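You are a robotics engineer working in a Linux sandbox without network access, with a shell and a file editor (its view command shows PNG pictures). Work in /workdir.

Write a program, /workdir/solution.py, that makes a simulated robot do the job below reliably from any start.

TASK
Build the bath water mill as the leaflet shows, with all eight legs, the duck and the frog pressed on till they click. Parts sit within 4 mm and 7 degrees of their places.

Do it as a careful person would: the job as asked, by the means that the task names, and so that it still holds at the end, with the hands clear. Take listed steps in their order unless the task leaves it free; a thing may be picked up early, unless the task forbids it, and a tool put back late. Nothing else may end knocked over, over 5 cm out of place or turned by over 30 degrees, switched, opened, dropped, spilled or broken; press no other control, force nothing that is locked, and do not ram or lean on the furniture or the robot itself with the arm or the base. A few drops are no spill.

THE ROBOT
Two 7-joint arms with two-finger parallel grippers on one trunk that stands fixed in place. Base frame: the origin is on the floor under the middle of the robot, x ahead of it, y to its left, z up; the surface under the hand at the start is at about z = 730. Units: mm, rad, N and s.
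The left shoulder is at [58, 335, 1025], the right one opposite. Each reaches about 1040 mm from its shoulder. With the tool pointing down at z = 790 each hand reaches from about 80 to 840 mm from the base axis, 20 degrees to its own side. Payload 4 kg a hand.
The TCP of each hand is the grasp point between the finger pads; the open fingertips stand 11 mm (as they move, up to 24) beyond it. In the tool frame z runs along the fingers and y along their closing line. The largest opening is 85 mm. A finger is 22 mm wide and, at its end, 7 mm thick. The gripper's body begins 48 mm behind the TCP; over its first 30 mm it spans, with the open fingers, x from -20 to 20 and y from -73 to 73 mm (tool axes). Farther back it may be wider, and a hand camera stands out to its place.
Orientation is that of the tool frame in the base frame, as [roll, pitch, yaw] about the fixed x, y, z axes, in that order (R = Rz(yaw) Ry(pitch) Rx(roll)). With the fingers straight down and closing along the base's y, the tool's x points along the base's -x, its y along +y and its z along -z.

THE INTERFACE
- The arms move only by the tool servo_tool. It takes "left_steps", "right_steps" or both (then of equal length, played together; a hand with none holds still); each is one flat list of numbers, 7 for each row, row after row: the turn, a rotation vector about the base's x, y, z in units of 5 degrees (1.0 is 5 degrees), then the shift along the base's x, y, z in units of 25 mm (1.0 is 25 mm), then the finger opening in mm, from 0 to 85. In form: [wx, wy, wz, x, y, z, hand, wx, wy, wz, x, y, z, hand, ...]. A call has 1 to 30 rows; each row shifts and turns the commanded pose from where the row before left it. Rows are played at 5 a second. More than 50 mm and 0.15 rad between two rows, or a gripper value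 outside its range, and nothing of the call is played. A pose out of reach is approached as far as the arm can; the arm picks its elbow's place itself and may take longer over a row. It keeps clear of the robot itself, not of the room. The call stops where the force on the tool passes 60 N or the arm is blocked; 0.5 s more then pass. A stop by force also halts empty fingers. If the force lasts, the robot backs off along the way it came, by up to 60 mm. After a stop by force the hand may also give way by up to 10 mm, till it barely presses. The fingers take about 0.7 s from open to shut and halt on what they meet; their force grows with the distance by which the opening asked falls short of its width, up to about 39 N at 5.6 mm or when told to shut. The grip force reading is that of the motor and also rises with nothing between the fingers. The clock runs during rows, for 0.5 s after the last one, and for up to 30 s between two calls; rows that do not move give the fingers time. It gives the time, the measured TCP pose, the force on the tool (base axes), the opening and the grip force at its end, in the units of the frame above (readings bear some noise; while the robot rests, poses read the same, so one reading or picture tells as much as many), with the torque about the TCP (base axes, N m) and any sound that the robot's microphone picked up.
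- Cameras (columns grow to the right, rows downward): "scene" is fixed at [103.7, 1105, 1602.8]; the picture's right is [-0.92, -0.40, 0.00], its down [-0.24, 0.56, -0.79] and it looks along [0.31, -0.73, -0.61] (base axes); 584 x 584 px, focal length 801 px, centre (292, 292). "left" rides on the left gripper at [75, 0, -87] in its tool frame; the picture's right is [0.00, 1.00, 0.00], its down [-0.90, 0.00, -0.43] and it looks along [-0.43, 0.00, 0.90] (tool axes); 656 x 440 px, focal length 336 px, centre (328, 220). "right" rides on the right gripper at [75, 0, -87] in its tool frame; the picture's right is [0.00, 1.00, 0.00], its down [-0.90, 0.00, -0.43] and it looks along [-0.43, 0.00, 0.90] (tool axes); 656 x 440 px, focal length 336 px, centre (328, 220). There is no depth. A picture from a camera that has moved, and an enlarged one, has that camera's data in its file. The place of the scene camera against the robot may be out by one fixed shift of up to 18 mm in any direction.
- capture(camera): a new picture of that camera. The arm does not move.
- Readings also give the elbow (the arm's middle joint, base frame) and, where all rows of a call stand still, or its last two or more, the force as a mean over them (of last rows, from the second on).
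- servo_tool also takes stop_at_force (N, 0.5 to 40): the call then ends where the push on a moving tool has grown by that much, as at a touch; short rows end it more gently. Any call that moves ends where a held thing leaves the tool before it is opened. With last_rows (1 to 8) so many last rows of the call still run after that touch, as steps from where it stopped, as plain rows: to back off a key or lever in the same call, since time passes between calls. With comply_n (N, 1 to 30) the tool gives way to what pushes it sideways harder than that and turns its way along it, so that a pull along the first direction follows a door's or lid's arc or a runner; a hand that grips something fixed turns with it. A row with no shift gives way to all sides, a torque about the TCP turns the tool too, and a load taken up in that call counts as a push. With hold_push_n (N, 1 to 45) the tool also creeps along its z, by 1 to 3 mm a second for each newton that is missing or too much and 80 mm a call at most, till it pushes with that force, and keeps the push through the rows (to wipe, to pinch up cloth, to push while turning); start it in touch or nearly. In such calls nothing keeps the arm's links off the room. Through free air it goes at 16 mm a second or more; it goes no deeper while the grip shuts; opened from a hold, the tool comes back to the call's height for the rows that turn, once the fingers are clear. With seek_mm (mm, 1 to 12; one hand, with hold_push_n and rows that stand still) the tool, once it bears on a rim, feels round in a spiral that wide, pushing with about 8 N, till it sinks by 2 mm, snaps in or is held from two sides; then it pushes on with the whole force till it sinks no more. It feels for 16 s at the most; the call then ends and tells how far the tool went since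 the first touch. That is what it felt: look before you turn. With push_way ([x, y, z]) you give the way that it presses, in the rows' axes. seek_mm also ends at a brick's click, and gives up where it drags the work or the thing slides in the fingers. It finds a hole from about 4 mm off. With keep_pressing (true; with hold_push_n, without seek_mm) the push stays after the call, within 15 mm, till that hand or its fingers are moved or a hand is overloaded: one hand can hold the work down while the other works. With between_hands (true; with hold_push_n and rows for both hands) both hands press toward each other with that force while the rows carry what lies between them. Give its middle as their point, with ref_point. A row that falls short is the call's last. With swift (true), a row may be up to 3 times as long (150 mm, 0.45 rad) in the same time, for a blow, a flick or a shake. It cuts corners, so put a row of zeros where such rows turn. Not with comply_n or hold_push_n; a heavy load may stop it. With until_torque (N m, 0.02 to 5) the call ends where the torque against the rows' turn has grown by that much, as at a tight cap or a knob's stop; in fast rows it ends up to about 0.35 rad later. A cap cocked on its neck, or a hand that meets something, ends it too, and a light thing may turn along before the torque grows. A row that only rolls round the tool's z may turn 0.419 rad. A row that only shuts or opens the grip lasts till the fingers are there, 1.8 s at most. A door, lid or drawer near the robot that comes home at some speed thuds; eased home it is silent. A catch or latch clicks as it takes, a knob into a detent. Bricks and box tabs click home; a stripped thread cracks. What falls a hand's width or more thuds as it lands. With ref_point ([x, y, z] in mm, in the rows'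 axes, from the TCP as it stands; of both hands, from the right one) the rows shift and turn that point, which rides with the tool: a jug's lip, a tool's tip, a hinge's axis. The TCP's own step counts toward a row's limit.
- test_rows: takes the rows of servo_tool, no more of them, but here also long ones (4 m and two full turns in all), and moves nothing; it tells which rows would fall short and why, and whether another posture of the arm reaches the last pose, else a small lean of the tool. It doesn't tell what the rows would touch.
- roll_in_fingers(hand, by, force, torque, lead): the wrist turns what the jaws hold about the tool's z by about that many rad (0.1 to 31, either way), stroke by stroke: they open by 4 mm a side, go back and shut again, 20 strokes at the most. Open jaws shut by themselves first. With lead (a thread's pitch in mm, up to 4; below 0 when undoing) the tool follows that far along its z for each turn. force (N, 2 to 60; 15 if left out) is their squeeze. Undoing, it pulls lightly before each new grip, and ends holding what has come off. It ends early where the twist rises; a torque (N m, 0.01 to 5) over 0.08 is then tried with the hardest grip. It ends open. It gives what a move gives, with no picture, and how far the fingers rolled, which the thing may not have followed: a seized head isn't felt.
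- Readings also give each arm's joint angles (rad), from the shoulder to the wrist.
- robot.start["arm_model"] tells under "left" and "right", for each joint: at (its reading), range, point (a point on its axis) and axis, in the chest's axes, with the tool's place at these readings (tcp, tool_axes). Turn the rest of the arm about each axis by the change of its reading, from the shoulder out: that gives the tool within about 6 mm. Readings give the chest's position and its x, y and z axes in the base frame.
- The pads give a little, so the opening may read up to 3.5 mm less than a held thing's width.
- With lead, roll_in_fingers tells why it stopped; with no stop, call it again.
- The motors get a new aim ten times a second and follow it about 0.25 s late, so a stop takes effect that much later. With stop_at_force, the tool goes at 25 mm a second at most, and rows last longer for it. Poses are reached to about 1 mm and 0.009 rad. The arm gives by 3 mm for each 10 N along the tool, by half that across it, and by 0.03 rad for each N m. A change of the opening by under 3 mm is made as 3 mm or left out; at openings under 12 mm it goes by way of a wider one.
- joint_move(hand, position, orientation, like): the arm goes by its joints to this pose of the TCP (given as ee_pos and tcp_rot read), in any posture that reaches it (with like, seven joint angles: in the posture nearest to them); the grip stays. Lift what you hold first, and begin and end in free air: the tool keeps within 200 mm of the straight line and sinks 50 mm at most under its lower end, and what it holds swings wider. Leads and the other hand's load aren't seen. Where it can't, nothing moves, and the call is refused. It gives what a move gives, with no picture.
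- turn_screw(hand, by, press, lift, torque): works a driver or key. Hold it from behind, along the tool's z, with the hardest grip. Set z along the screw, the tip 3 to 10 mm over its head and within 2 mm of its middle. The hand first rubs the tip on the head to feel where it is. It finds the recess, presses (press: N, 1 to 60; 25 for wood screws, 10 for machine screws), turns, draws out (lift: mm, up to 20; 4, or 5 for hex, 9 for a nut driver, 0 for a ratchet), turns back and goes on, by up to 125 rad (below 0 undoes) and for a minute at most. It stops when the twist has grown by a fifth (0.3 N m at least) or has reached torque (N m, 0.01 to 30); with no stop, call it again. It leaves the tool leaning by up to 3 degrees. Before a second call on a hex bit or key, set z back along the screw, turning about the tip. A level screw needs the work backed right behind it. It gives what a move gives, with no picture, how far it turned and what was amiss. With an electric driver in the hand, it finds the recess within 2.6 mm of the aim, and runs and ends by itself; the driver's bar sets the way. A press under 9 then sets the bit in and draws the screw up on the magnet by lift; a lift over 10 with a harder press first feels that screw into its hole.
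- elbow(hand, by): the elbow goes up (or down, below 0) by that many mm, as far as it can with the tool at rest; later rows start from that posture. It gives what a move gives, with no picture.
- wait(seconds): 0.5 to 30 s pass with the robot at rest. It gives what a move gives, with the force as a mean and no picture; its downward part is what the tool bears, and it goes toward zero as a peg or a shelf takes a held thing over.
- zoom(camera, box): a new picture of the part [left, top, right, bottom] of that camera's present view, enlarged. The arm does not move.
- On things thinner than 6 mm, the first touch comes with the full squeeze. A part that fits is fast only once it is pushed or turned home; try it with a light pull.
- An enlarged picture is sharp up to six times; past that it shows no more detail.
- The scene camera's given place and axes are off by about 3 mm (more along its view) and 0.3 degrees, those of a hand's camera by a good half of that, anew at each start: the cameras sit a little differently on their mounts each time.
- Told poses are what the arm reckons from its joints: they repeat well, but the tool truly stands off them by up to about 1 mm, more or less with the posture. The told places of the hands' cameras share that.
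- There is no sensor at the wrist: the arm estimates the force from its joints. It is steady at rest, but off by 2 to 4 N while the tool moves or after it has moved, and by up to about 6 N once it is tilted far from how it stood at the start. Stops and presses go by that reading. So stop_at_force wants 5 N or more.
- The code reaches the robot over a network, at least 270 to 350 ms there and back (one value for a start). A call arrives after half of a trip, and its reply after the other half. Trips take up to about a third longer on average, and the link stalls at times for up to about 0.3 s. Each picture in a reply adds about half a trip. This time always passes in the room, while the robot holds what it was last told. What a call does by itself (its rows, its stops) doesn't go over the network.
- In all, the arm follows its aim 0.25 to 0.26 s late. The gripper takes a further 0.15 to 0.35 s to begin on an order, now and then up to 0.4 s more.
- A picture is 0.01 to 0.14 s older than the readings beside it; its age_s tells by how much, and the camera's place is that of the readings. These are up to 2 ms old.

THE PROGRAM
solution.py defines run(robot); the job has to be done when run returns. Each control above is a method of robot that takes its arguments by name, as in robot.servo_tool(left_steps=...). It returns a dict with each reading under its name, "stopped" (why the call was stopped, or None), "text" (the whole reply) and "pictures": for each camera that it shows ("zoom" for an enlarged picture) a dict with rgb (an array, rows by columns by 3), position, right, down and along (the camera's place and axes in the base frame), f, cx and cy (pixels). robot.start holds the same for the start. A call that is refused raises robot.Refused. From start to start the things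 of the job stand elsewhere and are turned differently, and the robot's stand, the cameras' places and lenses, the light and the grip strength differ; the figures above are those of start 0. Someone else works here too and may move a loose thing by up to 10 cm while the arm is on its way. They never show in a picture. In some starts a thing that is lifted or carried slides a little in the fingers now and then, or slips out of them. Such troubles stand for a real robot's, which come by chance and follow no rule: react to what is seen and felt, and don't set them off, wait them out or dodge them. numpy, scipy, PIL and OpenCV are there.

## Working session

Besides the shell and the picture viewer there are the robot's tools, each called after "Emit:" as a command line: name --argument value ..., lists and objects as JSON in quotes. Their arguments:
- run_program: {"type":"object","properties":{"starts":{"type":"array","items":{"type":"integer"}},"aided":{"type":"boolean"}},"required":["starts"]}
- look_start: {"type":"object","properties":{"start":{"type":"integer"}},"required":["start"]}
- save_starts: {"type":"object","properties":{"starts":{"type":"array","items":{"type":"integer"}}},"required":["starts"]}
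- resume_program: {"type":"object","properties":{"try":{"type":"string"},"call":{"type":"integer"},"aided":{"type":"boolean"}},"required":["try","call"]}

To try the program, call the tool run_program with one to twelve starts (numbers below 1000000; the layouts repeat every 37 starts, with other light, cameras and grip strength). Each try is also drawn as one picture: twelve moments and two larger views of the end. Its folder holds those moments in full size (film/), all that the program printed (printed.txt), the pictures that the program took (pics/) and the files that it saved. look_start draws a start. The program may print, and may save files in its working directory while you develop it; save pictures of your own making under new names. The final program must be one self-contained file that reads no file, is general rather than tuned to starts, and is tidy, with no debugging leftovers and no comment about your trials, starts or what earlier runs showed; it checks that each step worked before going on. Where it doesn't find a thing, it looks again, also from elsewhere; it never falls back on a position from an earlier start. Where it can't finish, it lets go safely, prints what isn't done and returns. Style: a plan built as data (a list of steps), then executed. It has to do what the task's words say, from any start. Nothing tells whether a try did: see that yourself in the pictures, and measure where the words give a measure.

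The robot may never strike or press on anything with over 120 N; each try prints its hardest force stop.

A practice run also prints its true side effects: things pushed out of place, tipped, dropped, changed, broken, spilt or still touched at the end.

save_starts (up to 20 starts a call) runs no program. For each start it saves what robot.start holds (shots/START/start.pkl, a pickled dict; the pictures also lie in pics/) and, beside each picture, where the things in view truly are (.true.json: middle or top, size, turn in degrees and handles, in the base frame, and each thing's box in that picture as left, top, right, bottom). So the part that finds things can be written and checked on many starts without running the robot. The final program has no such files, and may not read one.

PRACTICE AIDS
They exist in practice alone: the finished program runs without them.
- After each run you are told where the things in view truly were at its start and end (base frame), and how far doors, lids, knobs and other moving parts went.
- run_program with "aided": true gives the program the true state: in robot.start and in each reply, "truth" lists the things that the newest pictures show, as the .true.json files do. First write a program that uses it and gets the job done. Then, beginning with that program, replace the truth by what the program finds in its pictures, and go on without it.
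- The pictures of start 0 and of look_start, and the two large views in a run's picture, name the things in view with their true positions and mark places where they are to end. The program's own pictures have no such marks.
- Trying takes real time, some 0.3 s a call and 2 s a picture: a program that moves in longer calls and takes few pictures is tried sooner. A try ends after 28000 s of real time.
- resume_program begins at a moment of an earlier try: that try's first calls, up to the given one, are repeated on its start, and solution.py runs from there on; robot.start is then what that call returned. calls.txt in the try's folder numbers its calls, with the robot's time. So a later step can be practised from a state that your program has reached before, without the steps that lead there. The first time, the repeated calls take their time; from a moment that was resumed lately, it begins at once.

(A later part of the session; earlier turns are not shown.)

```bash
cd /workdir; cat src/30_vision.py src/33_kinds.py src/35_search.py src/40_chain.py
```

```text
# ---------------------------------------------------------------- pictures

WOOD_RGB = np.array([132.0, 98.0, 69.0])
HUES = {  # colour: hue from, hue to, least saturation
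    WOOD: (12, 31, 0.25), TAN: (31, 42, 0.33), RED: (-4, 12, 0.4), PINK: (-50, -4, 0.2), ORANGE: (13, 31, 0.67),
    YELLOW: (41.5, 62, 0.52), GREEN: (72, 145, 0.25), TEAL: (168, 203, 0.25), BLUE: (207, 250, 0.28)}
PAINTS, GROUND = (RED, PINK, ORANGE, YELLOW, GREEN, TEAL, BLUE), (OTHER, WOOD, TAN)
MOUNT = pose((75, 0, -87.3), np.array([[0, 1, 0], [-0.9026, 0, -0.4304], [-0.4304, 0, 0.9026]]).T)
Silhouette = namedtuple('Silhouette', 'colour corners normals offsets box faces')
Fit = namedtuple('Fit', 'pose share count drifts')


def wood_gain(pictures):
    """Channel gains that give the table top its usual colour."""
    rgb = np.concatenate([cv2.blur(p['rgb'], (5, 5))[::4, ::4].reshape(-1, 3) for p in pictures]).astype('f4')
    h, s, v = cv2.cvtColor(rgb[None] / 255, cv2.COLOR_RGB2HSV)[0].T
    wood = (h > 10) & (h < 48) & (s > 0.25) & (s < 0.67) & (v > 0.15)
    if wood.sum() < 200:
        return np.ones(3)
    return WOOD_RGB / rgb[wood & (h < np.percentile(h[wood], 70))].mean(0)


def camera_of(picture):
    return pose(picture['position'], np.array([picture[k] for k in ('right', 'down', 'along')], float).T)


class View:
    """One picture with its camera, and a colour class for each pixel. DARK means hidden, as by a finger."""

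    def __init__(self, picture, camera, gain, dark=0.5):
        self.camera, self.f, self.centre = camera, picture['f'], np.array([picture['cx'], picture['cy']]) - 0.5
        self.rgb = cv2.GaussianBlur(picture['rgb'].astype('f4') * gain.astype('f4'), (0, 0), 0.7)
        self.size = np.array(self.rgb.shape[1::-1])
        h, s, v = cv2.split(cv2.cvtColor(self.rgb / 255, cv2.COLOR_RGB2HSV))
        h = (h + 90) % 360 - 90
        label = np.zeros(h.shape, 'u1')
        for colour, (low, high, least) in HUES.items():
            label[(h >= low) & (h < high) & (s > least)] = colour
        label[(s < 0.24) & (v > 0.5)] = WHITE
        grey = ((s < 0.3) & (v < dark) & ~np.isin(label, PAINTS)) | (v < 0.06)
        label[cv2.morphologyEx(grey.astype('u1'), cv2.MORPH_OPEN, np.ones((5, 5), 'u1')) > 0] = DARK
        self.label = np.pad(label, 1, constant_values=DARK)
        self.known = {}

    def shift(self, by):
        self.camera, self.known = shifted(self.camera, by), {}

    def pixels(self, local):
        return local[..., :2] * (self.f / np.maximum(local[..., 2:], 1e-3)) + self.centre

    def classes(self, uv):
        i = np.clip(uv + 1.5, 0, self.size + 1).astype(int)
        return self.label[i[..., 1], i[..., 0]]

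    def at(self, points):
        return self.classes(self.pixels(apply(inverse(self.camera), points)))

    def covers(self, things):
        """The silhouettes of things that may hide others."""
        keys = [(id(t.shape), t.pose.tobytes()) for t in things]
        for key, thing in zip(keys, things):
                self.known[key] = silhouettes(thing.shape.solids, thing.pose, self)
        return [s for key in keys for s in self.known[key]]


def before_camera(local, near=15.0):
    """Cuts a convex solid at the camera's near plane."""
    front = local[:, 2] > near
    if front.all() or not front.any():
        return local[front]
    a, b = local[front][:, None], local[~front][None]
    cut = a + (b - a) * (a[..., 2:] - near) / (a[..., 2:] - b[..., 2:])
    return np.concatenate([local[front], cut.reshape(-1, 3)])


def silhouette(view, colour, local, faces=None):
    """A convex solid's outline: its corners (camera frame) and the outward normals and offsets of its sides."""
    uv = view.pixels(local)
    order = cv2.convexHull(uv.astype('f4'), returnPoints=False)[:, 0]
    side = uv[np.roll(order, -1)] - uv[order]
    normals = unit(side[:, ::-1] * (1, -1))
    return Silhouette(colour, local[order], normals, np.sum(normals * uv[order], 1), (uv.min(0), uv.max(0)), faces)


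def silhouettes(solids, where, view):
    to_camera, found = inverse(view.camera) @ where, []
    for part in solids:
        part = moved(part, to_camera)
        local = before_camera(part.corners)
        if len(local) > 2:
            found.append(silhouette(view, part.colour, local, part.planes[part.planes[:, 3] > 0]))
    return [s for s in found if (s.box[1] > 0).all() and (s.box[0] < view.size).all()]


def along(outer, spacing):
    """Evenly spaced points on a silhouette, with its normals there."""
    side = np.roll(outer.corners, -1, 0) - outer.corners
    length = np.linalg.norm(side, axis=1) + 1e-9
    ends = np.cumsum(length)
    at = np.arange(spacing / 2, ends[-1], spacing)
    i = np.searchsorted(ends, at)
    return outer.corners[i] + side[i] * (1 - (ends[i] - at) / length[i])[:, None], outer.normals[i]


def uncovered(view, local, normal, colours, covers, alike=True):
    """Which outline points are neither behind a cover nor (with alike) against one of their own colour."""
    uv = view.pixels(local) + 2 * normal
    keep = np.all((uv > 5) & (uv < view.size - 6), 1)
    keep &= (view.classes(uv + normal) != DARK) | ((colours == WHITE) & (view.classes(uv - 5 * normal) != DARK))
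    if not covers:
        return keep
    boxes = np.array([c.box for c in covers])
    near = np.all((uv > boxes[:, :1] - 2) & (uv < boxes[:, 1:] + 2), -1)
    for k in np.flatnonzero((near & keep).any(1)):
        cover, test = covers[k], np.flatnonzero(near[k] & keep)
        outside = (uv[test] @ cover.normals.T - cover.offsets).max(1, initial=-1)
        same = (colours[test] == abs(cover.colour)) & alike
        keep[test[same & (outside < 0)]] = False
        test = test[~same & (outside < 1)]
        if len(test):
            keep[test] = (local[test] @ cover.faces[:, :3].T + cover.faces[:, 3]).max(1, initial=-9) > -0.3
    return keep


def outline(shape, where, view, covers=()):
    """The visible points of a shape's outline: camera-frame points, outward normals in the picture, colours."""
    spacing = np.clip(shape.reach / 22, 1.2, 3.0)
    own = silhouettes(shape.solids, where, view)
    found = [(*along(s, spacing), s.colour) for s in own if s.colour > 0]
    if not found:
        return np.zeros((0, 3)), np.zeros((0, 2)), np.zeros(0, int)
    local, normal = np.concatenate([f[0] for f in found]), np.concatenate([f[1] for f in found])
    colours = np.concatenate([np.full(len(f[0]), f[2]) for f in found])
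    covers = own + list(covers)
    keep = uncovered(view, local, normal, colours, covers)
    pieces = [(local[keep], normal[keep], colours[keep])]
    to_camera = inverse(view.camera) @ where
    for colour, top, bottom in shape.holes:
        top, bottom = apply(to_camera, top), apply(to_camera, bottom)
        if min(top[:, 2].min(), bottom[:, 2].min()) > 15:
            rim, out = along(silhouette(view, colour, top), spacing / 2)
            far = silhouette(view, colour, bottom)
            colours = np.full(len(rim), colour)
            keep = ((view.pixels(rim) - 2 * out) @ far.normals.T - far.offsets).max(1) < -2
            keep &= uncovered(view, rim, -out, colours, covers, alike=False)
            pieces.append((rim[keep], -out[keep], colours[keep]))
    return [np.concatenate(column) for column in zip(*pieces)]


def find_edges(view, uv, normal, colours, reach):
    """How many pixels outward the colour's edge lies from each point (NaN: none within reach)."""
    t = np.arange(-reach - 3, reach + 4)
    seen = view.classes(uv[:, None] + t[:, None] * normal[:, None])
    inside = np.cumsum(seen == colours[:, None], 1)
    inside = np.pad(inside, ((0, 0), (1, 0)))
    step = (2 * inside[:, 3:-3] - inside[:, :-6] - inside[:, 6:]) / 3
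    at = t[2:-3] + 0.5
    best = np.argmax(np.where(step > 0.6, step - 0.6 * np.abs(at) / reach, -9), 1)
    rows = np.arange(len(uv))
    valid = (step[rows, best] > 0.6) & ((seen[rows, best + 5] != DARK) | (colours == WHITE))
    fine = at[best][:, None] + np.arange(-3, 3.1, 0.5)
    spots = (uv[:, None] + fine[..., None] * normal[:, None]).astype('f4')
    rgb = cv2.remap(view.rgb, spots[..., 0], spots[..., 1], cv2.INTER_LINEAR, borderMode=cv2.BORDER_REPLICATE)
    way = unit(rgb[:, :2].mean(1) - rgb[:, -2:].mean(1))
    slope = np.maximum(np.sum((rgb[:, :-2] - rgb[:, 2:]) * way[:, None], -1), 0)
    slope = np.maximum(slope - 0.35 * slope.max(1, keepdims=True), 0) + 1e-6
    return np.where(valid, np.sum(slope * fine[:, 1:-1], 1) / slope.sum(1), np.nan)


def edge_terms(shape, where, view, covers, reach_mm):
    """The outline's misses in mm, their derivatives by a turn and a shift, pixel sizes, and its point count."""
    local, normal, colours = outline(shape, where, view, covers)
    if len(local) == 0:
        return np.zeros(0), np.zeros((0, 6)), np.zeros(0), 0
    scale = local[:, 2] / view.f
    reach = int(np.clip(reach_mm / np.median(scale), 2.5, 70))
    miss = find_edges(view, view.pixels(local), normal, colours, reach) * scale
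    ok = ~np.isnan(miss)
    local, normal = local[ok], normal[ok]
    way = np.c_[normal, -np.sum(normal * local[:, :2], 1) / local[:, 2]] @ view.camera[:3, :3].T
    arm = apply(view.camera, local) - point(where, shape.middle)
    return miss[ok], np.c_[np.cross(arm, way), way], scale[ok], len(ok)


COARSE, FINE = (9, 6, 4, 2.5, 1.5, 1, 0.8), (3, 2, 1.2, 0.8)
FREE = (30, 30, 30, 30, 30, 30)
FLAT = (0.1, 0.1, 20, 30, 30, 0.3)


def fit(shape, start, views, others=(), spread=FREE, reaches=COARSE, prior=None, slack=0.8, depth=0.012):
    """Moves a shape until its outline lies on its colours' edges; tells which share of the outline then does.

    spread: how far (degrees about, mm along the base axes) it is expected to be from the prior pose.
    slack, depth: how far each view may be out, sideways (mm) and along its sight (as a share of the distance);
    these drifts are estimated along with the pose.
    """
    where, prior = start, start if prior is None else prior
    stiff = 1 / (np.array(spread) * np.repeat([np.pi / 180, 1], 3)) ** 2
    covers = [v.covers(others) for v in views]
    sights = [depth * (point(start, shape.middle) - v.camera[:3, 3]) for v in views]
    firm = [np.linalg.inv(slack ** 2 * np.eye(3) + np.outer(s, s)) for s in sights]
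    drifts = np.zeros((len(views), 3))
    for reach in reaches:
        terms = [edge_terms(shape, shifted(where, d), v, c, reach) for v, c, d in zip(views, covers, drifts)]
        terms = [(miss + slope[:, 3:] @ d, slope, scale, n) for (miss, slope, scale, n), d in zip(terms, drifts)]
        off = np.r_[log_rot(prior[:3, :3] @ where[:3, :3].T), point(prior, shape.middle) - point(where, shape.middle)]
        move = np.zeros(6)
        for band in (1.0, 0.25, 0.1):
            lhs, rhs, parts = np.diag(stiff), stiff * off, []
            for (miss, slope, scale, _), drift, hold in zip(terms, drifts, firm):
                rest = miss - slope @ move - slope[:, 3:] @ drift
                noise = 0.5 * scale + 0.06
                weight = 1 / (1 + (rest / np.maximum(band * reach, noise)) ** 2) ** 2
                weight /= 4 * noise ** 2 + (0.4 * max(reach - 1.5, 0)) ** 2
                h, g = slope.T @ (slope * weight[:, None]), slope.T @ (weight * miss)
                give = np.linalg.inv(h[3:, 3:] + hold)
                lhs, rhs = lhs + h - h[:, 3:] @ give @ h[3:], rhs + g - h[:, 3:] @ give @ g[3:]
                parts.append((give, h, g))
            move = np.linalg.solve(lhs, rhs)
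            drifts = [give @ (g[3:] - h[3:] @ move) for give, h, g in parts]
        where = shifted(turned(where, exp_rot(move[:3]), point(where, shape.middle)), move[3:])
    hits = sum(np.sum(np.abs(miss - slope @ move - slope[:, 3:] @ d) < np.maximum(0.6, 0.9 * scale))
               for (miss, slope, scale, _), d in zip(terms, drifts))
    count = sum(t[3] for t in terms)
    return Fit(where, hits / (count + 5), count, drifts)


def camera_mount(picture):
    """Where a hand camera truly sits in the tool frame, from how it sees its own open finger pads."""
    solids = []
    for side in (-1, 1):
        solids += [(DARK, pad_corners((side * 42.5, side * 49), 10.7) + (0.3, 0, 0)),
                   (-DARK, grid((-10, 10), (side * 46.5, side * 57.5), (-45, 6))),
                   (-DARK, grid((-20, 20), (side * 38.5, side * 57.5), (-45, -24)))]
    found = fit(Shape(solids), pose(), [View(picture, MOUNT, wood_gain([picture]), dark=0.58)],
                spread=(0.01, 0.01, 0.01, 3, 3, 3), reaches=(5, 3, 2, 1, 0.8, 0.8), slack=0.01, depth=0)
    return shifted(MOUNT, -found.pose[:3, 3])


# ---------------------------------------------------------------- kinds of things

ONCE, HALF_TURNS, ROUND = pose()[None], spins(EZ, 180), spins(EZ, 15)


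class Kind:
    """What is known about a kind of thing."""

    def __init__(self, name, shape, twins=ONCE, lookalikes=(), tumbled=0.0, headings=(0, 360), sure=0.8):
        self.name, self.shape = name, shape
        self.twins = twins  # turns that leave it the same
        self.lookalikes = lookalikes  # turns that leave its outline much the same
        self.tumbled = tumbled  # how likely it is not to stand upright; 0: it lies flat on the table
        self.headings, self.sure = headings, sure

    def alike(self, a, b, mm, degrees):
        far = np.linalg.norm(point(a, self.shape.middle) - point(b, self.shape.middle))
        return far < mm and apart(a @ self.twins, b)[1].min() < degrees


class Thing:
    def __init__(self, kind, where=None):
        self.kind, self.shape, self.pose = kind, kind.shape, where


def leg_kind(name, colour):
    return Kind(name, leg_shape(colour), ROUND, [pose((0, 0, LEG_LENGTH), turn(EX, 180))], 0.9)


def wheel_kind(name, colour):
    return Kind(name, wheel_shape(colour), product(HALF_TURNS, spins(EY, 15)), tumbled=0.3)


LEAFLET = Kind('leaflet', leaflet_shape(), headings=(-30, 30), sure=0.6)
LEG_BOARD = Kind('leg board', leg_board_shape(), headings=(-125, -55), sure=0.5)
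WHEEL_BOARD = Kind('wheel board', wheel_board_shape(), headings=(-125, -55), sure=0.5)
BASE = Kind('base', base_shape(), HALF_TURNS)
RED_LEG, GREEN_LEG = leg_kind('red leg', RED), leg_kind('green leg', GREEN)
BEAM = Kind('beam', beam_shape(), HALF_TURNS, tumbled=0.2)
ORANGE_WHEEL, PINK_WHEEL = wheel_kind('orange wheel', ORANGE), wheel_kind('pink wheel', PINK)
DECK = Kind('deck', deck_shape(), HALF_TURNS, tumbled=0.1, sure=0.7)
HOPPER = Kind('hopper', hopper_shape(), ROUND, tumbled=0.7)
FROG = Kind('frog', frog_shape(), lookalikes=spins(EZ, 40)[1:], tumbled=0.7, sure=0.75)
DUCK = Kind('duck', duck_shape(), tumbled=0.8)


# ---------------------------------------------------------------- finding things

RANDOM = np.random.default_rng(0)


def spread_out(points, count):
    """An evenly spread choice of points."""
    chosen, gap = [], np.full(len(points), np.inf)
    for _ in range(count):
        chosen.append(points[gap.argmax()])
        gap = np.minimum(gap, np.linalg.norm(points - chosen[-1], axis=1))
    return np.array(chosen)


@functools.lru_cache(None)
def probes(kind):
    """Points inside a thing and points round it; for what lies flat, just above the table."""
    low, high = kind.shape.corners.min(0) - 12, kind.shape.corners.max(0) + 12
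    if not kind.tumbled:
        low[2], high[2], high[0] = 6, 6, min(high[0], 150)
    points = RANDOM.uniform(low, high, (12000, 3))
    gap = kind.shape.beyond(points)
    return spread_out(points[gap < np.median(gap[gap < 0]) / 2], 50), spread_out(points[(gap > 5) & (gap < 10)], 50)


class Votes:
    """What colours a set of views sees at each point of a lattice over the table."""
    STEP, LOW, SPREAD = 4.0, np.array([170.0, -620.0, TABLE - 2]), (860, 1360)

    def __init__(self, views, height):
        self.size = (np.array([*self.SPREAD, height]) / self.STEP).astype(int)
        self.points = (grid(*map(np.arange, self.size)) * self.STEP + self.LOW).astype('f4')
        self.views = [copy.copy(v) for v in views]
        self.labels = np.stack([v.at(self.points) for v in views])
        self.open = np.ones(self.size, bool)
        self.open[[0, -1]] = self.open[:, [0, -1]] = self.open[:, :, [0, -1]] = False

    def share(self, *colours):
        """The share of the views that see one of these colours, among those that see the point at all."""
        some = np.flatnonzero(np.any([(self.labels == c).any(0) for c in colours], 0) & self.open.ravel())
        labels = np.stack([v.at(self.points[some]) for v in self.views])
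        share = np.zeros(self.size, 'f4')
        share.flat[some] = np.isin(labels, colours).sum(0) / np.maximum(np.sum(labels != DARK, 0), 2)
        return share

    def table(self):
        """The part of the table top that is in view, as a prism."""
        labels = self.labels[:, 1::self.size[2]]
        wood = np.isin(labels, (WOOD, TAN, *PAINTS)).sum(0) > 0.7 * np.sum(labels != DARK, 0)
        wood = ndimage.binary_opening(wood.reshape(self.size[:2]), iterations=3)
        patches = ndimage.label(wood)[0]
        cells = np.argwhere(patches == np.bincount(patches[wood], minlength=1).argmax())
        corners = cells[ConvexHull(cells).vertices] * self.STEP + self.LOW[:2]
        return solid(WOOD, np.array([(*c, z) for c in corners for z in (0, 3000)]))

    def keep_over(self, table):
        self.open &= (beyond(table.planes, self.points[::self.size[2]]) < 15).reshape(*self.size[:2], 1)

    def strike_out(self, thing):
        """Takes a known thing's room and pixels out of the vote."""
        corners = apply(thing.pose, thing.shape.corners)
        low, high = (np.clip((c - self.LOW) / self.STEP, 0, self.size).astype(int)
                     for c in (corners.min(0), corners.max(0) + 2 * self.STEP))
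        box = tuple(map(slice, low, high))
        self.open[box] &= thing.shape.beyond(self.points.reshape(*self.size, 3)[box], thing.pose) > 1
        for view in self.views if thing.shape.colour != TAN else ():
            mask = np.zeros(view.label.shape, 'u1')
            for s in view.covers([thing]):
                cv2.fillConvexPoly(mask, np.clip(view.pixels(s.corners) + 1.5, -2e4, 2e4).astype('i4'), 1)
            mask = (cv2.dilate(mask, np.ones((7, 7), 'u1')) > 0) & (view.label == thing.shape.colour)
            view.label = np.where(mask, np.uint8(DARK), view.label)

    def guesses(self, kind, count):
        """Poses at which a kind's shape is filled with its colour and not surrounded by it, best first."""
        inner, outer = probes(kind)
        support = self.share(kind.shape.colour) ** 2
        if not kind.tumbled:
            support = ndimage.uniform_filter(self.share(kind.shape.colour) - self.share(WOOD), (3, 3, 1))
        support = support.ravel()
        strong = np.flatnonzero(support > 0.3)
        if len(strong) < 10:
            return []
        spots, weights = np.r_[inner, outer].astype('f4'), np.repeat([1 / len(inner), -0.5 / len(outer)], 50)
        strides = np.array([self.size[1] * self.size[2], self.size[2], 1])

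        def score(poses):
            cells = apply((pose(0.5 - self.LOW / self.STEP, np.eye(3) / self.STEP) @ poses).astype('f4'), spots)
            return support[np.clip(cells.astype('i4'), 0, self.size - 1) @ strides] @ weights

        n = 12000
        rot = turn(EZ, RANDOM.uniform(*kind.headings, n))
        tumbled = RANDOM.random(n) < kind.tumbled
        rot[tumbled] = Rotation.random(n, RANDOM).as_matrix()[tumbled]
        at = self.points[RANDOM.choice(strong, n)] - (rot @ inner[RANDOM.integers(50, size=n), :, None])[..., 0]
        loose = np.array([1, 1, 1, 1, 1, 1] if kind.tumbled else [0, 0, 1, 1, 1, 0])
        at[:, 2] = at[:, 2] if kind.tumbled else TABLE
        poses = pose(at, rot)
        poses = poses[np.argsort(-score(poses))[:50]]
        for size in np.geomspace(np.clip(kind.shape.reach / 8, 5, 16), 1.2, 12):
            steps = RANDOM.normal(size=(len(poses), 24, 6)) * loose * size * np.repeat([1.2 / kind.shape.reach, 1], 3)
            steps[:, 0] = 0
            rot = exp_rot(steps[..., :3].reshape(-1, 3)).reshape(-1, 24, 3, 3) @ poses[:, None, :3, :3]
            tries = pose(point(poses, kind.shape.middle)[:, None] + steps[..., 3:] - rot @ kind.shape.middle, rot)
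            scores = score(tries)
            poses = tries[np.arange(len(tries)), scores.argmax(1)]
        chosen = []
        for where in poses[np.argsort(-scores.max(1))]:
            if len(chosen) < count and not any(kind.alike(where, other, 8, 30) for other in chosen):
                chosen.append(where)
        return chosen


def seeing(views, kind, where):
    """The views that show some of a thing."""
    spots = apply(where, probes(kind)[0])
    return [v for v in views if np.mean(v.at(spots) != DARK) > 0.15]


def oddness(shape, where):
    """A penalty for poses that are sunk into the table or upside down."""
    return 0.04 * max(0, TABLE - 2.5 - apply(where, shape.corners)[:, 2].min()) + 0.06 * (where[2, 2] < -0.8)


def refine(kind, where, views, others, reaches=COARSE):
    """The best outline fit near a pose, also trying the ways round that look much the same."""
    views = seeing(views, kind, where)
    spread = FREE if kind.tumbled else FLAT
    fits = [fit(kind.shape, where, views, others, spread, reaches)]
    if fits[0].share > 0.25:
        fits += [fit(kind.shape, fits[0].pose @ t, views, others, spread, COARSE[1:]) for t in kind.lookalikes]
    return max((f._replace(share=f.share - oddness(kind.shape, f.pose)) for f in fits), key=lambda f: f.share)


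def search(kind, votes, views, others):
    """The best fit of a kind of thing anywhere in the views, or None."""
    best = Fit(None, kind.sure / 2, 0, ())
    for _ in range(3):
        for where in votes.guesses(kind, 6):
            found = refine(kind, where, views, others)
            if found.count > 30 and found.share > best.share:
                best = found
            if best.share > kind.sure:
                return best
        if best.share > 0.75 * kind.sure:
            break
    return best if best.count else None


def front_forward(where, views):
    """Turns the base's pose round if its lettering is on the other side."""
    ways = [where, where @ pose(rot=turn(EZ, 180))]
    return max(ways, key=lambda t: sum(np.sum(v.at(apply(t, LETTERING)) == WHITE) for v in views))


# ---------------------------------------------------------------- arm kinematics

SWIVELS = np.radians(np.arange(-105, 106, 15))


def zyz(rot):
    """Euler angles about z, y, z with the middle one positive."""
    return np.stack([np.arctan2(rot[..., 1, 2], rot[..., 0, 2]), np.arccos(np.clip(rot[..., 2, 2], -1, 1)),
                     np.arctan2(rot[..., 2, 1], -rot[..., 2, 0])], -1)


class Chain:
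    """One arm as a ball-jointed shoulder, an elbow and a ball-jointed wrist."""

    def __init__(self, model, chest):
        self.at, self.limits = np.array(model['at']), np.array(model['range'])
        self.points, self.axes = apply(chest, model['point']), unit(model['axis']) @ chest[:3, :3].T
        self.tool = chest @ pose(model['tcp'], np.array(model['tool_axes']).T)
        links = self.links(np.zeros(7))
        self.signs = np.array([np.sign((links[i, :3, :3] @ self.axes[i])[2 - i % 2]) for i in range(7)])
        self.tool_at_zero = (links[6] @ self.tool)[:3, :3]
        self.shoulder = self.points[1]
        self.upper = np.linalg.norm(self.points[3] - self.points[1])
        self.fore = np.linalg.norm(self.points[5] - self.points[3])
        self.hand = np.linalg.norm(self.tool[:3, 3] - self.points[5])

    def links(self, q):
        """How each link has moved from the start, for joint angles q."""
        out, total = [], np.eye(4)
        for i in range(7):
            rot = exp_rot(np.multiply.outer(q[..., i] - self.at[i], self.axes[i]))
            total = total @ pose(self.points[i] - rot @ self.points[i], rot)
            out.append(total)
        return np.stack(out, -3)

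    def forward(self, q):
        """Tool pose, elbow and wrist for joint angles q."""
        links = self.links(q)
        return (links[..., 6, :, :] @ self.tool, point(links[..., 3, :, :], self.points[3]),
                point(links[..., 5, :, :], self.points[5]))

    def postures(self, tools):
        """For n tool poses, all postures: joint angles (n, k, 7), room to the limits (rad), elbows."""
        wrist = tools[:, :3, 3] - self.hand * tools[:, :3, 2] - self.shoulder
        span = np.linalg.norm(wrist, axis=1)[:, None, None]
        line = unit(wrist)[:, None]
        up = unit(EZ - line * line[..., 2:])
        out = up * np.cos(SWIVELS)[:, None] + np.cross(line, up) * np.sin(SWIVELS)[:, None]
        lean = np.clip((self.upper ** 2 + span ** 2 - self.fore ** 2) / (2 * self.upper * span), -1, 1)
        upper = line * lean + out * np.sqrt(1 - lean ** 2)
        fore, hinge = unit(wrist[:, None] - self.upper * upper), np.cross(out, line)
        frames = [np.stack([np.cross(hinge, z), hinge, z], -1) for z in (upper, fore)]
        rest = np.swapaxes(frames[1], -1, -2) @ (tools[:, None, :3, :3] @ self.tool_at_zero.T)
        q = np.concatenate([zyz(frames[0]), np.radians(angle(upper, fore))[..., None], zyz(rest)], -1)
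        q = np.concatenate([q, q * (1, 1, 1, 1, 1, -1, 1) + (0, 0, 0, 0, np.pi, 0, np.pi)], 1)
        q = (q * self.signs + np.pi) % (2 * np.pi) - np.pi
        room = np.minimum(q - self.limits[:, 0], self.limits[:, 1] - q)
        room[..., 3] = np.minimum(room[..., 3], q[..., 3] - 0.3)
        return q, room.min(-1), np.tile(self.shoulder + self.upper * upper, (1, 2, 1))
```

```bash
cd /workdir; cat dev/lib.py dev/ed.py dev/t2.py; echo ------; cat dev/xlib.py dev/e4.py
```

```text
import sys,time; sys.path.insert(0,'/workdir/dev')
from util import *
for f in sorted(glob.glob('/workdir/src/*.py')): exec(compile(open(f).read(),f,'exec'))
np.set_printoptions(suppress=True,precision=2,linewidth=180)
PAL=np.array([(90,90,90),(90,60,40),(190,160,110),(255,0,0),(255,130,220),(255,130,0),(255,255,0),(0,220,0),(0,200,200),(0,0,255),(255,255,255),(0,0,0),(60,0,90)],'u1')
def mkview(p,gain,mount,w=85):
    tool=camera_of(p)@inverse(MOUNT); v=View(p,tool@mount,gain); return v
def survey_views(s):
    d=glob.glob(f'/workdir/runs/0[01][0-9]_start{s}/truth.json')[-1][:-10]; out=[]
    for h in('left','right'):
        fs=sorted(glob.glob(d+f'pics/*_{h}.png')); p0=load(fs[0]); g,m=wood_gain([load(f) for f in fs]),camera_mount(p0)
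        out+=[mkview(load(f),g,m) for f in fs]
    tr={}
    for t in json.load(open(d+'truth.json')):
        for x in t: tr[(x['name'],*x['centre'])]=x
    return out,list(tr.values())
def draw(v,items,lab=False,others=()):
    im=(PAL[v.label[1:-1,1:-1]] if lab else np.clip(v.rgb,0,255).astype('u1')).copy()
    for sh,T in items:
        l,n,c=outline(sh,T,v,v.covers(others))
        for u in v.pixels(l): cv2.circle(im,(int(u[0]*16),int(u[1]*16)),12,(255,0,255),-1,cv2.LINE_AA,4)
    return im
def tile(ims,cols,out='/workdir/tmp/a.png',w=None):
    if w: ims=[cv2.resize(i,(w,int(i.shape[0]*w/i.shape[1])),interpolation=cv2.INTER_AREA) for i in ims]
    H=max(i.shape[0] for i in ims);W=max(i.shape[1] for i in ims); S=np.zeros((H*((len(ims)+cols-1)//cols),W*cols,3),'u1')
    for k,i in enumerate(ims): S[k//cols*H:k//cols*H+i.shape[0],k%cols*W:k%cols*W+i.shape[1]]=i
    Image.fromarray(S).save(out)
def rpy(T): return Rotation.from_matrix(T[:3,:3]).as_euler('xyz',degrees=True).round(1)
def sub(f,a,b,n=None):
    f='/workdir/'+f; s=open(f).read(); assert a in s,(f,a); open(f,'w').write(s.replace(a,b) if n is None else s.replace(a,b,n))
def cut(f,a,b,new=''):
    f='/workdir/'+f; s=open(f).read(); i=s.index(a); j=s.index(b,i+1); open(f,'w').write(s[:i]+new+s[j:])
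from lib import *
KS=[LEAFLET,BASE,LEG_BOARD,WHEEL_BOARD,DECK,ORANGE_WHEEL,PINK_WHEEL,BEAM,BEAM,HOPPER,HOPPER,DUCK]+[RED_LEG]*4+[GREEN_LEG]*4+[FROG]
ims=[]
for s in map(int,sys.argv[1:]):
    views,truth=survey_views(s); t0=time.time()
    votes=Votes(views,92); tab=votes.table(); votes.keep_over(tab); t1=time.time()
    things=[]; line=[]
    for k in KS:
        t=time.time(); f=search(k,votes,views,things)
        if f is None: line.append(f'{k.name}:NONE'); continue
        T=front_forward(f.pose,views) if k is BASE else f.pose
        things.append(Thing(k,T)); votes.strike_out(things[-1])
        c=point(T,k.shape.middle); c2=[x for x in truth if all(w in x['name'] for w in k.name.split())and 'board' not in k.name]
        e=''
        if c2:
            x=min(c2,key=lambda x:np.linalg.norm(x['centre']-c)); e=f" e{np.linalg.norm(x['centre']-c):.1f}"
            if k is BASE: e+=f" y{(heading(T[:3,0])-x['yaw']+180)%360-180:.1f}"
        line.append(f'{k.name[:3]}:{f.share*100:.0f}{e}')
    print(s,f'votes {t1-t0:.1f} all {time.time()-t0:.1f} edge {tab.corners[:,0].min()}','|'.join(line))
    pickle.dump(([(t.kind.name,t.pose) for t in things],tab.corners),open(f'/workdir/tmp/world{s}.pkl','wb'))
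    ims+=[draw(views[i],[(t.shape,t.pose) for t in things],others=things) for i in(2,6,9)]
tile(ims[:6],3)
------
import numpy as np, json, time, pickle
from scipy.spatial.transform import Rotation as Rot
def rotv(v): return Rot.from_rotvec(v).as_matrix()
def logr(R): return Rot.from_matrix(R).as_rotvec()
DOWN=np.diag([-1.,1,-1])
def Rz(a): return rotv([0,0,np.radians(a)])
def Ry(a): return rotv([0,np.radians(a),0])
def Rx(a): return rotv([np.radians(a),0,0])
CAM=np.array([75,0,-87.]); ALONG=np.array([-0.4304,0,0.9026])
class X:
    def __init__(s,robot):
        s.r=robot; s.last=robot.start; s.g={'left':85,'right':85}; s.pics=[]
    def pose(s,h):
        return np.array(s.last[h+'_ee_pos']),Rot.from_euler('xyz',s.last[h+'_tcp_rot']).as_matrix()
    def call(s,name,**k):
        t=time.time(); r=getattr(s.r,name)(**k)
        if 'left_ee_pos' in r: s.last=r
        extra=[l for l in r['text'].split('\n') if not l.startswith(('left_','right_','chest','time'))]
        print(f'  [{name} t={r.get("time")} stopped={r["stopped"]} real={time.time()-t:.1f}]',extra)
        return r
    def move(s,h,p=None,R=None,g=None,step=40,turn=.13,still=0,**k):
        p0,R0=s.pose(h); p=p0 if p is None else np.asarray(p,float); R=R0 if R is None else R
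        if g is not None: s.g[h]=g
        w=logr(R@R0.T); d=p-p0
        n=max(1,int(np.ceil(max(np.linalg.norm(d)/step,np.linalg.norm(w)/turn))))
        rows=[[*(w/n/np.radians(5)),*(d/n/25),s.g[h]]]*n+[[0]*6+[s.g[h]]]*still
        for i in range(0,len(rows),30):
            r=s.call('servo_tool',**{h+'_steps':[float(v) for row in rows[i:i+30] for v in row]},**k)
            if r['stopped']: break
        p1,R1=s.pose(h)
        print('  move',h,np.round(p1,1),'err',np.round(p1-p,1),np.round(np.degrees(logr(R1@R.T)),2),'F',r[h+'_ft_force'],'T',r[h+'_wrist_torque'],'w',r[h+'_grip_width'],r[h+'_grasp_force'],'q',r[h+'_joint angles'])
        return r
    def look(s,h,target,dist,R):
        s.move(h,np.asarray(target)-R@(CAM+ALONG*dist),R)
    def snap(s,h,target=None,half=None):
        r=s.call('capture',camera=h); p=r['pictures'][h]
        if target is not None:
            q=np.asarray(target)-p['position']; d=q@p['along']
            u=p['cx']+p['f']*(q@p['right'])/d; v=p['cy']+p['f']*(q@p['down'])/d; hh=p['f']*half/d
            W,H=p['rgb'].shape[1::-1]
            r=s.call('zoom',camera=h,box=[float(max(0,u-hh*W/H)),float(max(0,v-hh)),float(min(W,u+hh*W/H)),float(min(H,v+hh))])
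        print('   truth:',[t['name'] for t in r.get('truth',[])][-3:],len(r.get('truth',[])))
        return r
import contextlib
def run(robot):
  with open('log.txt','w') as f, contextlib.redirect_stdout(f):
    x=X(robot); out=[]
    def both(l,r):
        d={h:np.array([p[0]+75,p[1],993])-x.pose(h)[0] for h,p in(('left',l),('right',r))}
        n=int(max(np.linalg.norm(v) for v in d.values())/48)+1
        x.call('servo_tool',**{h+'_steps':[0,0,0,*map(float,v/n/25),85]*n for h,v in d.items()})
        for h in d:
            r=x.call('capture',camera=h); out.append(r.get('truth'))
    both((290,170),(290,-320)); both((290,440),(290,-60)); both((550,440),(550,-60)); both((550,170),(550,-320))
    json.dump(out,open('truth.json','w'))
```

View /workdir/start0/pics/000_scene.png

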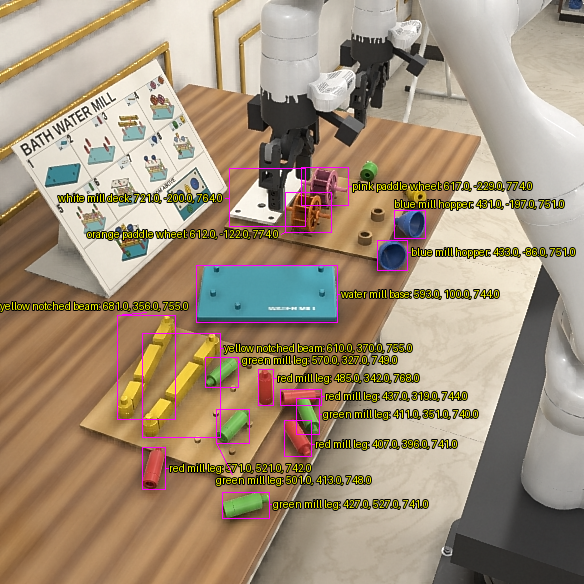

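```bash
cd /workdir; cat dev/util.py | head -30; cat dev/e3.py; ls runs; python - <<'E'
import cv2,numpy as np
ims=[cv2.imread(f'/workdir/shots/{s}/pics/000_scene.png')[100:584] for s in range(1,7)]
S=np.vstack([np.hstack(ims[:3]),np.hstack(ims[3:])]); cv2.imwrite('/workdir/tmp/a.png',S)
E
```

```text
import json,numpy as np,cv2,glob,pickle
from PIL import Image,ImageDraw
def load(f):
    f=f[:-4] if f.endswith('.png') else f
    p={k:(np.array(v) if isinstance(v,list) else v) for k,v in json.load(open(f+'.json')).items()}
    p['rgb']=np.array(Image.open(f+'.png').convert('RGB')); p['file']=f; return p
def proj(p,P):
    q=np.asarray(P)-p['position']; d=q@p['along']
    return np.stack([p['cx']+p['f']*(q@p['right'])/d,p['cy']+p['f']*(q@p['down'])/d],-1)
def plane(p,O,U,V,ur,vr,s=3,grid=10,gamma=1,lab=20):
    a,b=np.meshgrid(np.arange(ur[0],ur[1],1/s),np.arange(vr[1],vr[0],-1/s))
    uv=proj(p,np.array(O)+a[...,None]*np.array(U)+b[...,None]*np.array(V))-.5
    im=cv2.remap(p['rgb'],uv[...,0].astype('f4'),uv[...,1].astype('f4'),cv2.INTER_CUBIC)
    im=Image.fromarray((255*(im/255.)**gamma).astype('u1')); d=ImageDraw.Draw(im,'RGBA')
    for u in range(int(np.ceil(ur[0]/grid))*grid,ur[1],grid):
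        d.line([((u-ur[0])*s,0),((u-ur[0])*s,im.height)],fill=(255,0,0,110 if u%lab==0 else 40))
        if u%lab==0: d.text(((u-ur[0])*s+2,12),str(u),fill=(0,0,255))
    for v in range(int(np.ceil(vr[0]/grid))*grid,vr[1],grid):
        d.line([(0,(vr[1]-v)*s),(im.width,(vr[1]-v)*s)],fill=(255,0,0,110 if v%lab==0 else 40))
        if v%lab==0: d.text((2,(vr[1]-v)*s),str(v),fill=(0,0,255))
    return im
import contextlib,pickle,time
PADS_=None
def pads():
    a=np.radians(np.arange(0,91,22.5)); prof=[(0.3+s*(6.1+4.8*np.cos(b)),5.9+4.8*np.sin(b)) for s in(-1,1) for b in a]+[(-10.6,-26),(11.2,-26)]
    S=[]
    for s in(-1,1):
        S.append((DARK,np.array([(x,s*y,z) for x,z in prof for y in(42.5,49)])))
        S.append((-DARK,block((-10,10),(s*46.5,s*57.5),(-45,6))))
        S.append((-DARK,block((-20,20),(s*38.5,s*57.5),(-45,-24))))
    return Shape(S)
AX=np.array([[0,1,0],[-0.9026,0,-0.4304],[-0.4304,0,0.9026]])
def calib(p):
    p=dict(p); p.update(position=np.array([75,0,-87.3]),right=AX[0],down=AX[1],along=AX[2])
    T=fit(pads(),pose(),[View(p,wood_gain([p]),dark=.58)],spread=(.01,.01,.01,3,3,3),reaches=(5,3,2,1,.8,.8))
    return -AX@T[:3,3]
LEG=Shape([(RED,rod(10.5,0,49.5)),(RED,lathe([(5,48),(5,58.9),(3.2,61)]))])
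BASE=Shape([(TEAL,np.concatenate([ball((5.6,)*3,(x*114.4,y*69.4,z)) for x in(-1,1) for y in(-1,1) for z in (8,11.2)]))])
def run(robot):
  with open('log.txt','w') as f, contextlib.redirect_stdout(f):
    x=X(robot); h='left'; st=robot.start
    ch=Chain(st['arm_model'][h],pose(st['chest position'],np.array(st['chest axes']).T))
    sh=calib(st['pictures'][h]); g=wood_gain([st['pictures'][h]]); print(sh)
    def T(): p,R=x.pose(h); return pose(p,R)
    def view():
        p=x.call('capture',camera=h)['pictures'][h]; t=T()
        p2=dict(p); p2.update(position=point(t,(75,0,-87.3)),right=t[:3,:3]@AX[0],down=t[:3,:3]@AX[1],along=t[:3,:3]@AX[2]); x.v2=View(p2,g,sh)
        if 0: print('   cam in tool',(t[:3,:3].T@(p['position']-t[:3,3])).round(2),np.degrees(log_rot(np.array([p['right'],p['down'],p['along']]).T@AX@t[:3,:3].T)).round(2))
        return View(p,g,sh)
    def jm(t,k=None):
        q,room,el=ch.postures(t[None]); q0=np.array(x.last[h+'_joint angles'])
        if k is None: k=np.argmax(np.minimum(room[0],.4)-.03*np.abs(q[0]-q0).sum(1))
        r=x.call('joint_move',hand=h,position=t[:3,3].tolist(),orientation=Rot.from_matrix(t[:3,:3]).as_euler('xyz').tolist(),like=q[0,k].tolist())
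        print('  jm',k,room[0,k].round(2),q[0,k].round(2),np.round(r[h+'_joint angles'],2),(T()[:3,3]-t[:3,3]).round(1),np.degrees(log_rot(T()[:3,:3]@t[:3,:3].T)).round(2),'fk',(ch.forward(np.array(r[h+'_joint angles']))[0][:3,3]-T()[:3,3]).round(1))
    x.move('right',[400,-450,1050])
    B=pose([593,100,730],turn(EZ,-157))
    for yaw,tilt,k in((0,0,None),(90,10,None),(180,25,None),(-90,0,None),(-45,-20,5),(-45,-20,9)):
        R=Rz(yaw)@Ry(tilt)@DOWN
        try: jm(pose(np.array([593,100,745])-R@(CAM+ALONG*260),R),k)
        except robot.Refused as e: print(e); continue
        b=fit(BASE,B,[view()],spread=(.1,.1,20,30,30,30)); print('   base',b[:3,3].round(1),heading(b[:3,0]).round(2),'by tcp',fit(BASE,B,[x.v2],spread=(.1,.1,20,30,30,30))[:3,3].round(1))
        x.move(h,T()[:3,3]+[0,0,-30])
        b=fit(BASE,B,[view()],spread=(.1,.1,20,30,30,30)); print('   base',b[:3,3].round(1),heading(b[:3,0]).round(2),'by tcp',fit(BASE,B,[x.v2],spread=(.1,.1,20,30,30,30))[:3,3].round(1))
    for i in range(4):
        r=x.call('servo_tool',left_steps=[0,0,0,.02,0,0,85]); print(r['left_ee_pos'],r['left_tcp_rot'],fit(BASE,B,[view()],spread=(.1,.1,20,30,30,30))[:3,3].round(2),fit(BASE,B,[x.v2],spread=(.1,.1,20,30,30,30))[:3,3].round(2))
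    jm(pose([485,342,870],DOWN))
    L=fit(LEG,pose([485,342,738]),[view()],spread=(1,1,1,30,30,30)); print('leg',L[:3,3])
    x.move(h,[*L[:2,3],738+47],DOWN,g=40); x.move(h,g=0); x.move(h,T()[:3,3]+[0,0,80])
    v=view(); G=inverse(T())@fit(LEG,pose([*T()[:2,3],T()[2,3]-47]),[v],spread=(3,3,3,30,30,30)); print('in hand',G[:3,3].round(2),G[:3,2].round(3))
    S=point(B,(95,-16,16)); jm(pose(S+[0,0,47+60],DOWN)); x.move(h,S+[0,0,47+22],DOWN)
    for i in range(2):
        v=view(); b=fit(BASE,B,[v],spread=(.1,.1,20,30,30,.7)); l=fit(LEG,T()@G,[v],spread=(3,3,3,30,30,30)); S=point(b,(95,-16,16))
        print('base',b[:3,3].round(1),'stud',S.round(1),'leg',l[:3,3].round(1),l[:3,2].round(3),'in hand',(inverse(T())@l)[:3,3].round(2))
        x.move(h,T()[:3,3]+S+[0,0,15]-l[:3,3],DOWN)
    print('STEP')
    for i in range(20):
        r=x.call('servo_tool',left_steps=[0,0,0,0,0,-2/25,0]); print(r['left_ee_pos'],r['left_ft_force'],r['left_wrist_torque'])
        if r['left_ft_force'][2]>35: break
    view(); x.move(h,g=45); x.move(h,T()[:3,3]+[0,0,50]); view()
002_start1
004_start5
005_start0
006_start23
007_start0
008_start0
009_start0
009_start1
009_start2
009_start3
009_start4
009_start5
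009_start6
009_start7
009_start8
```

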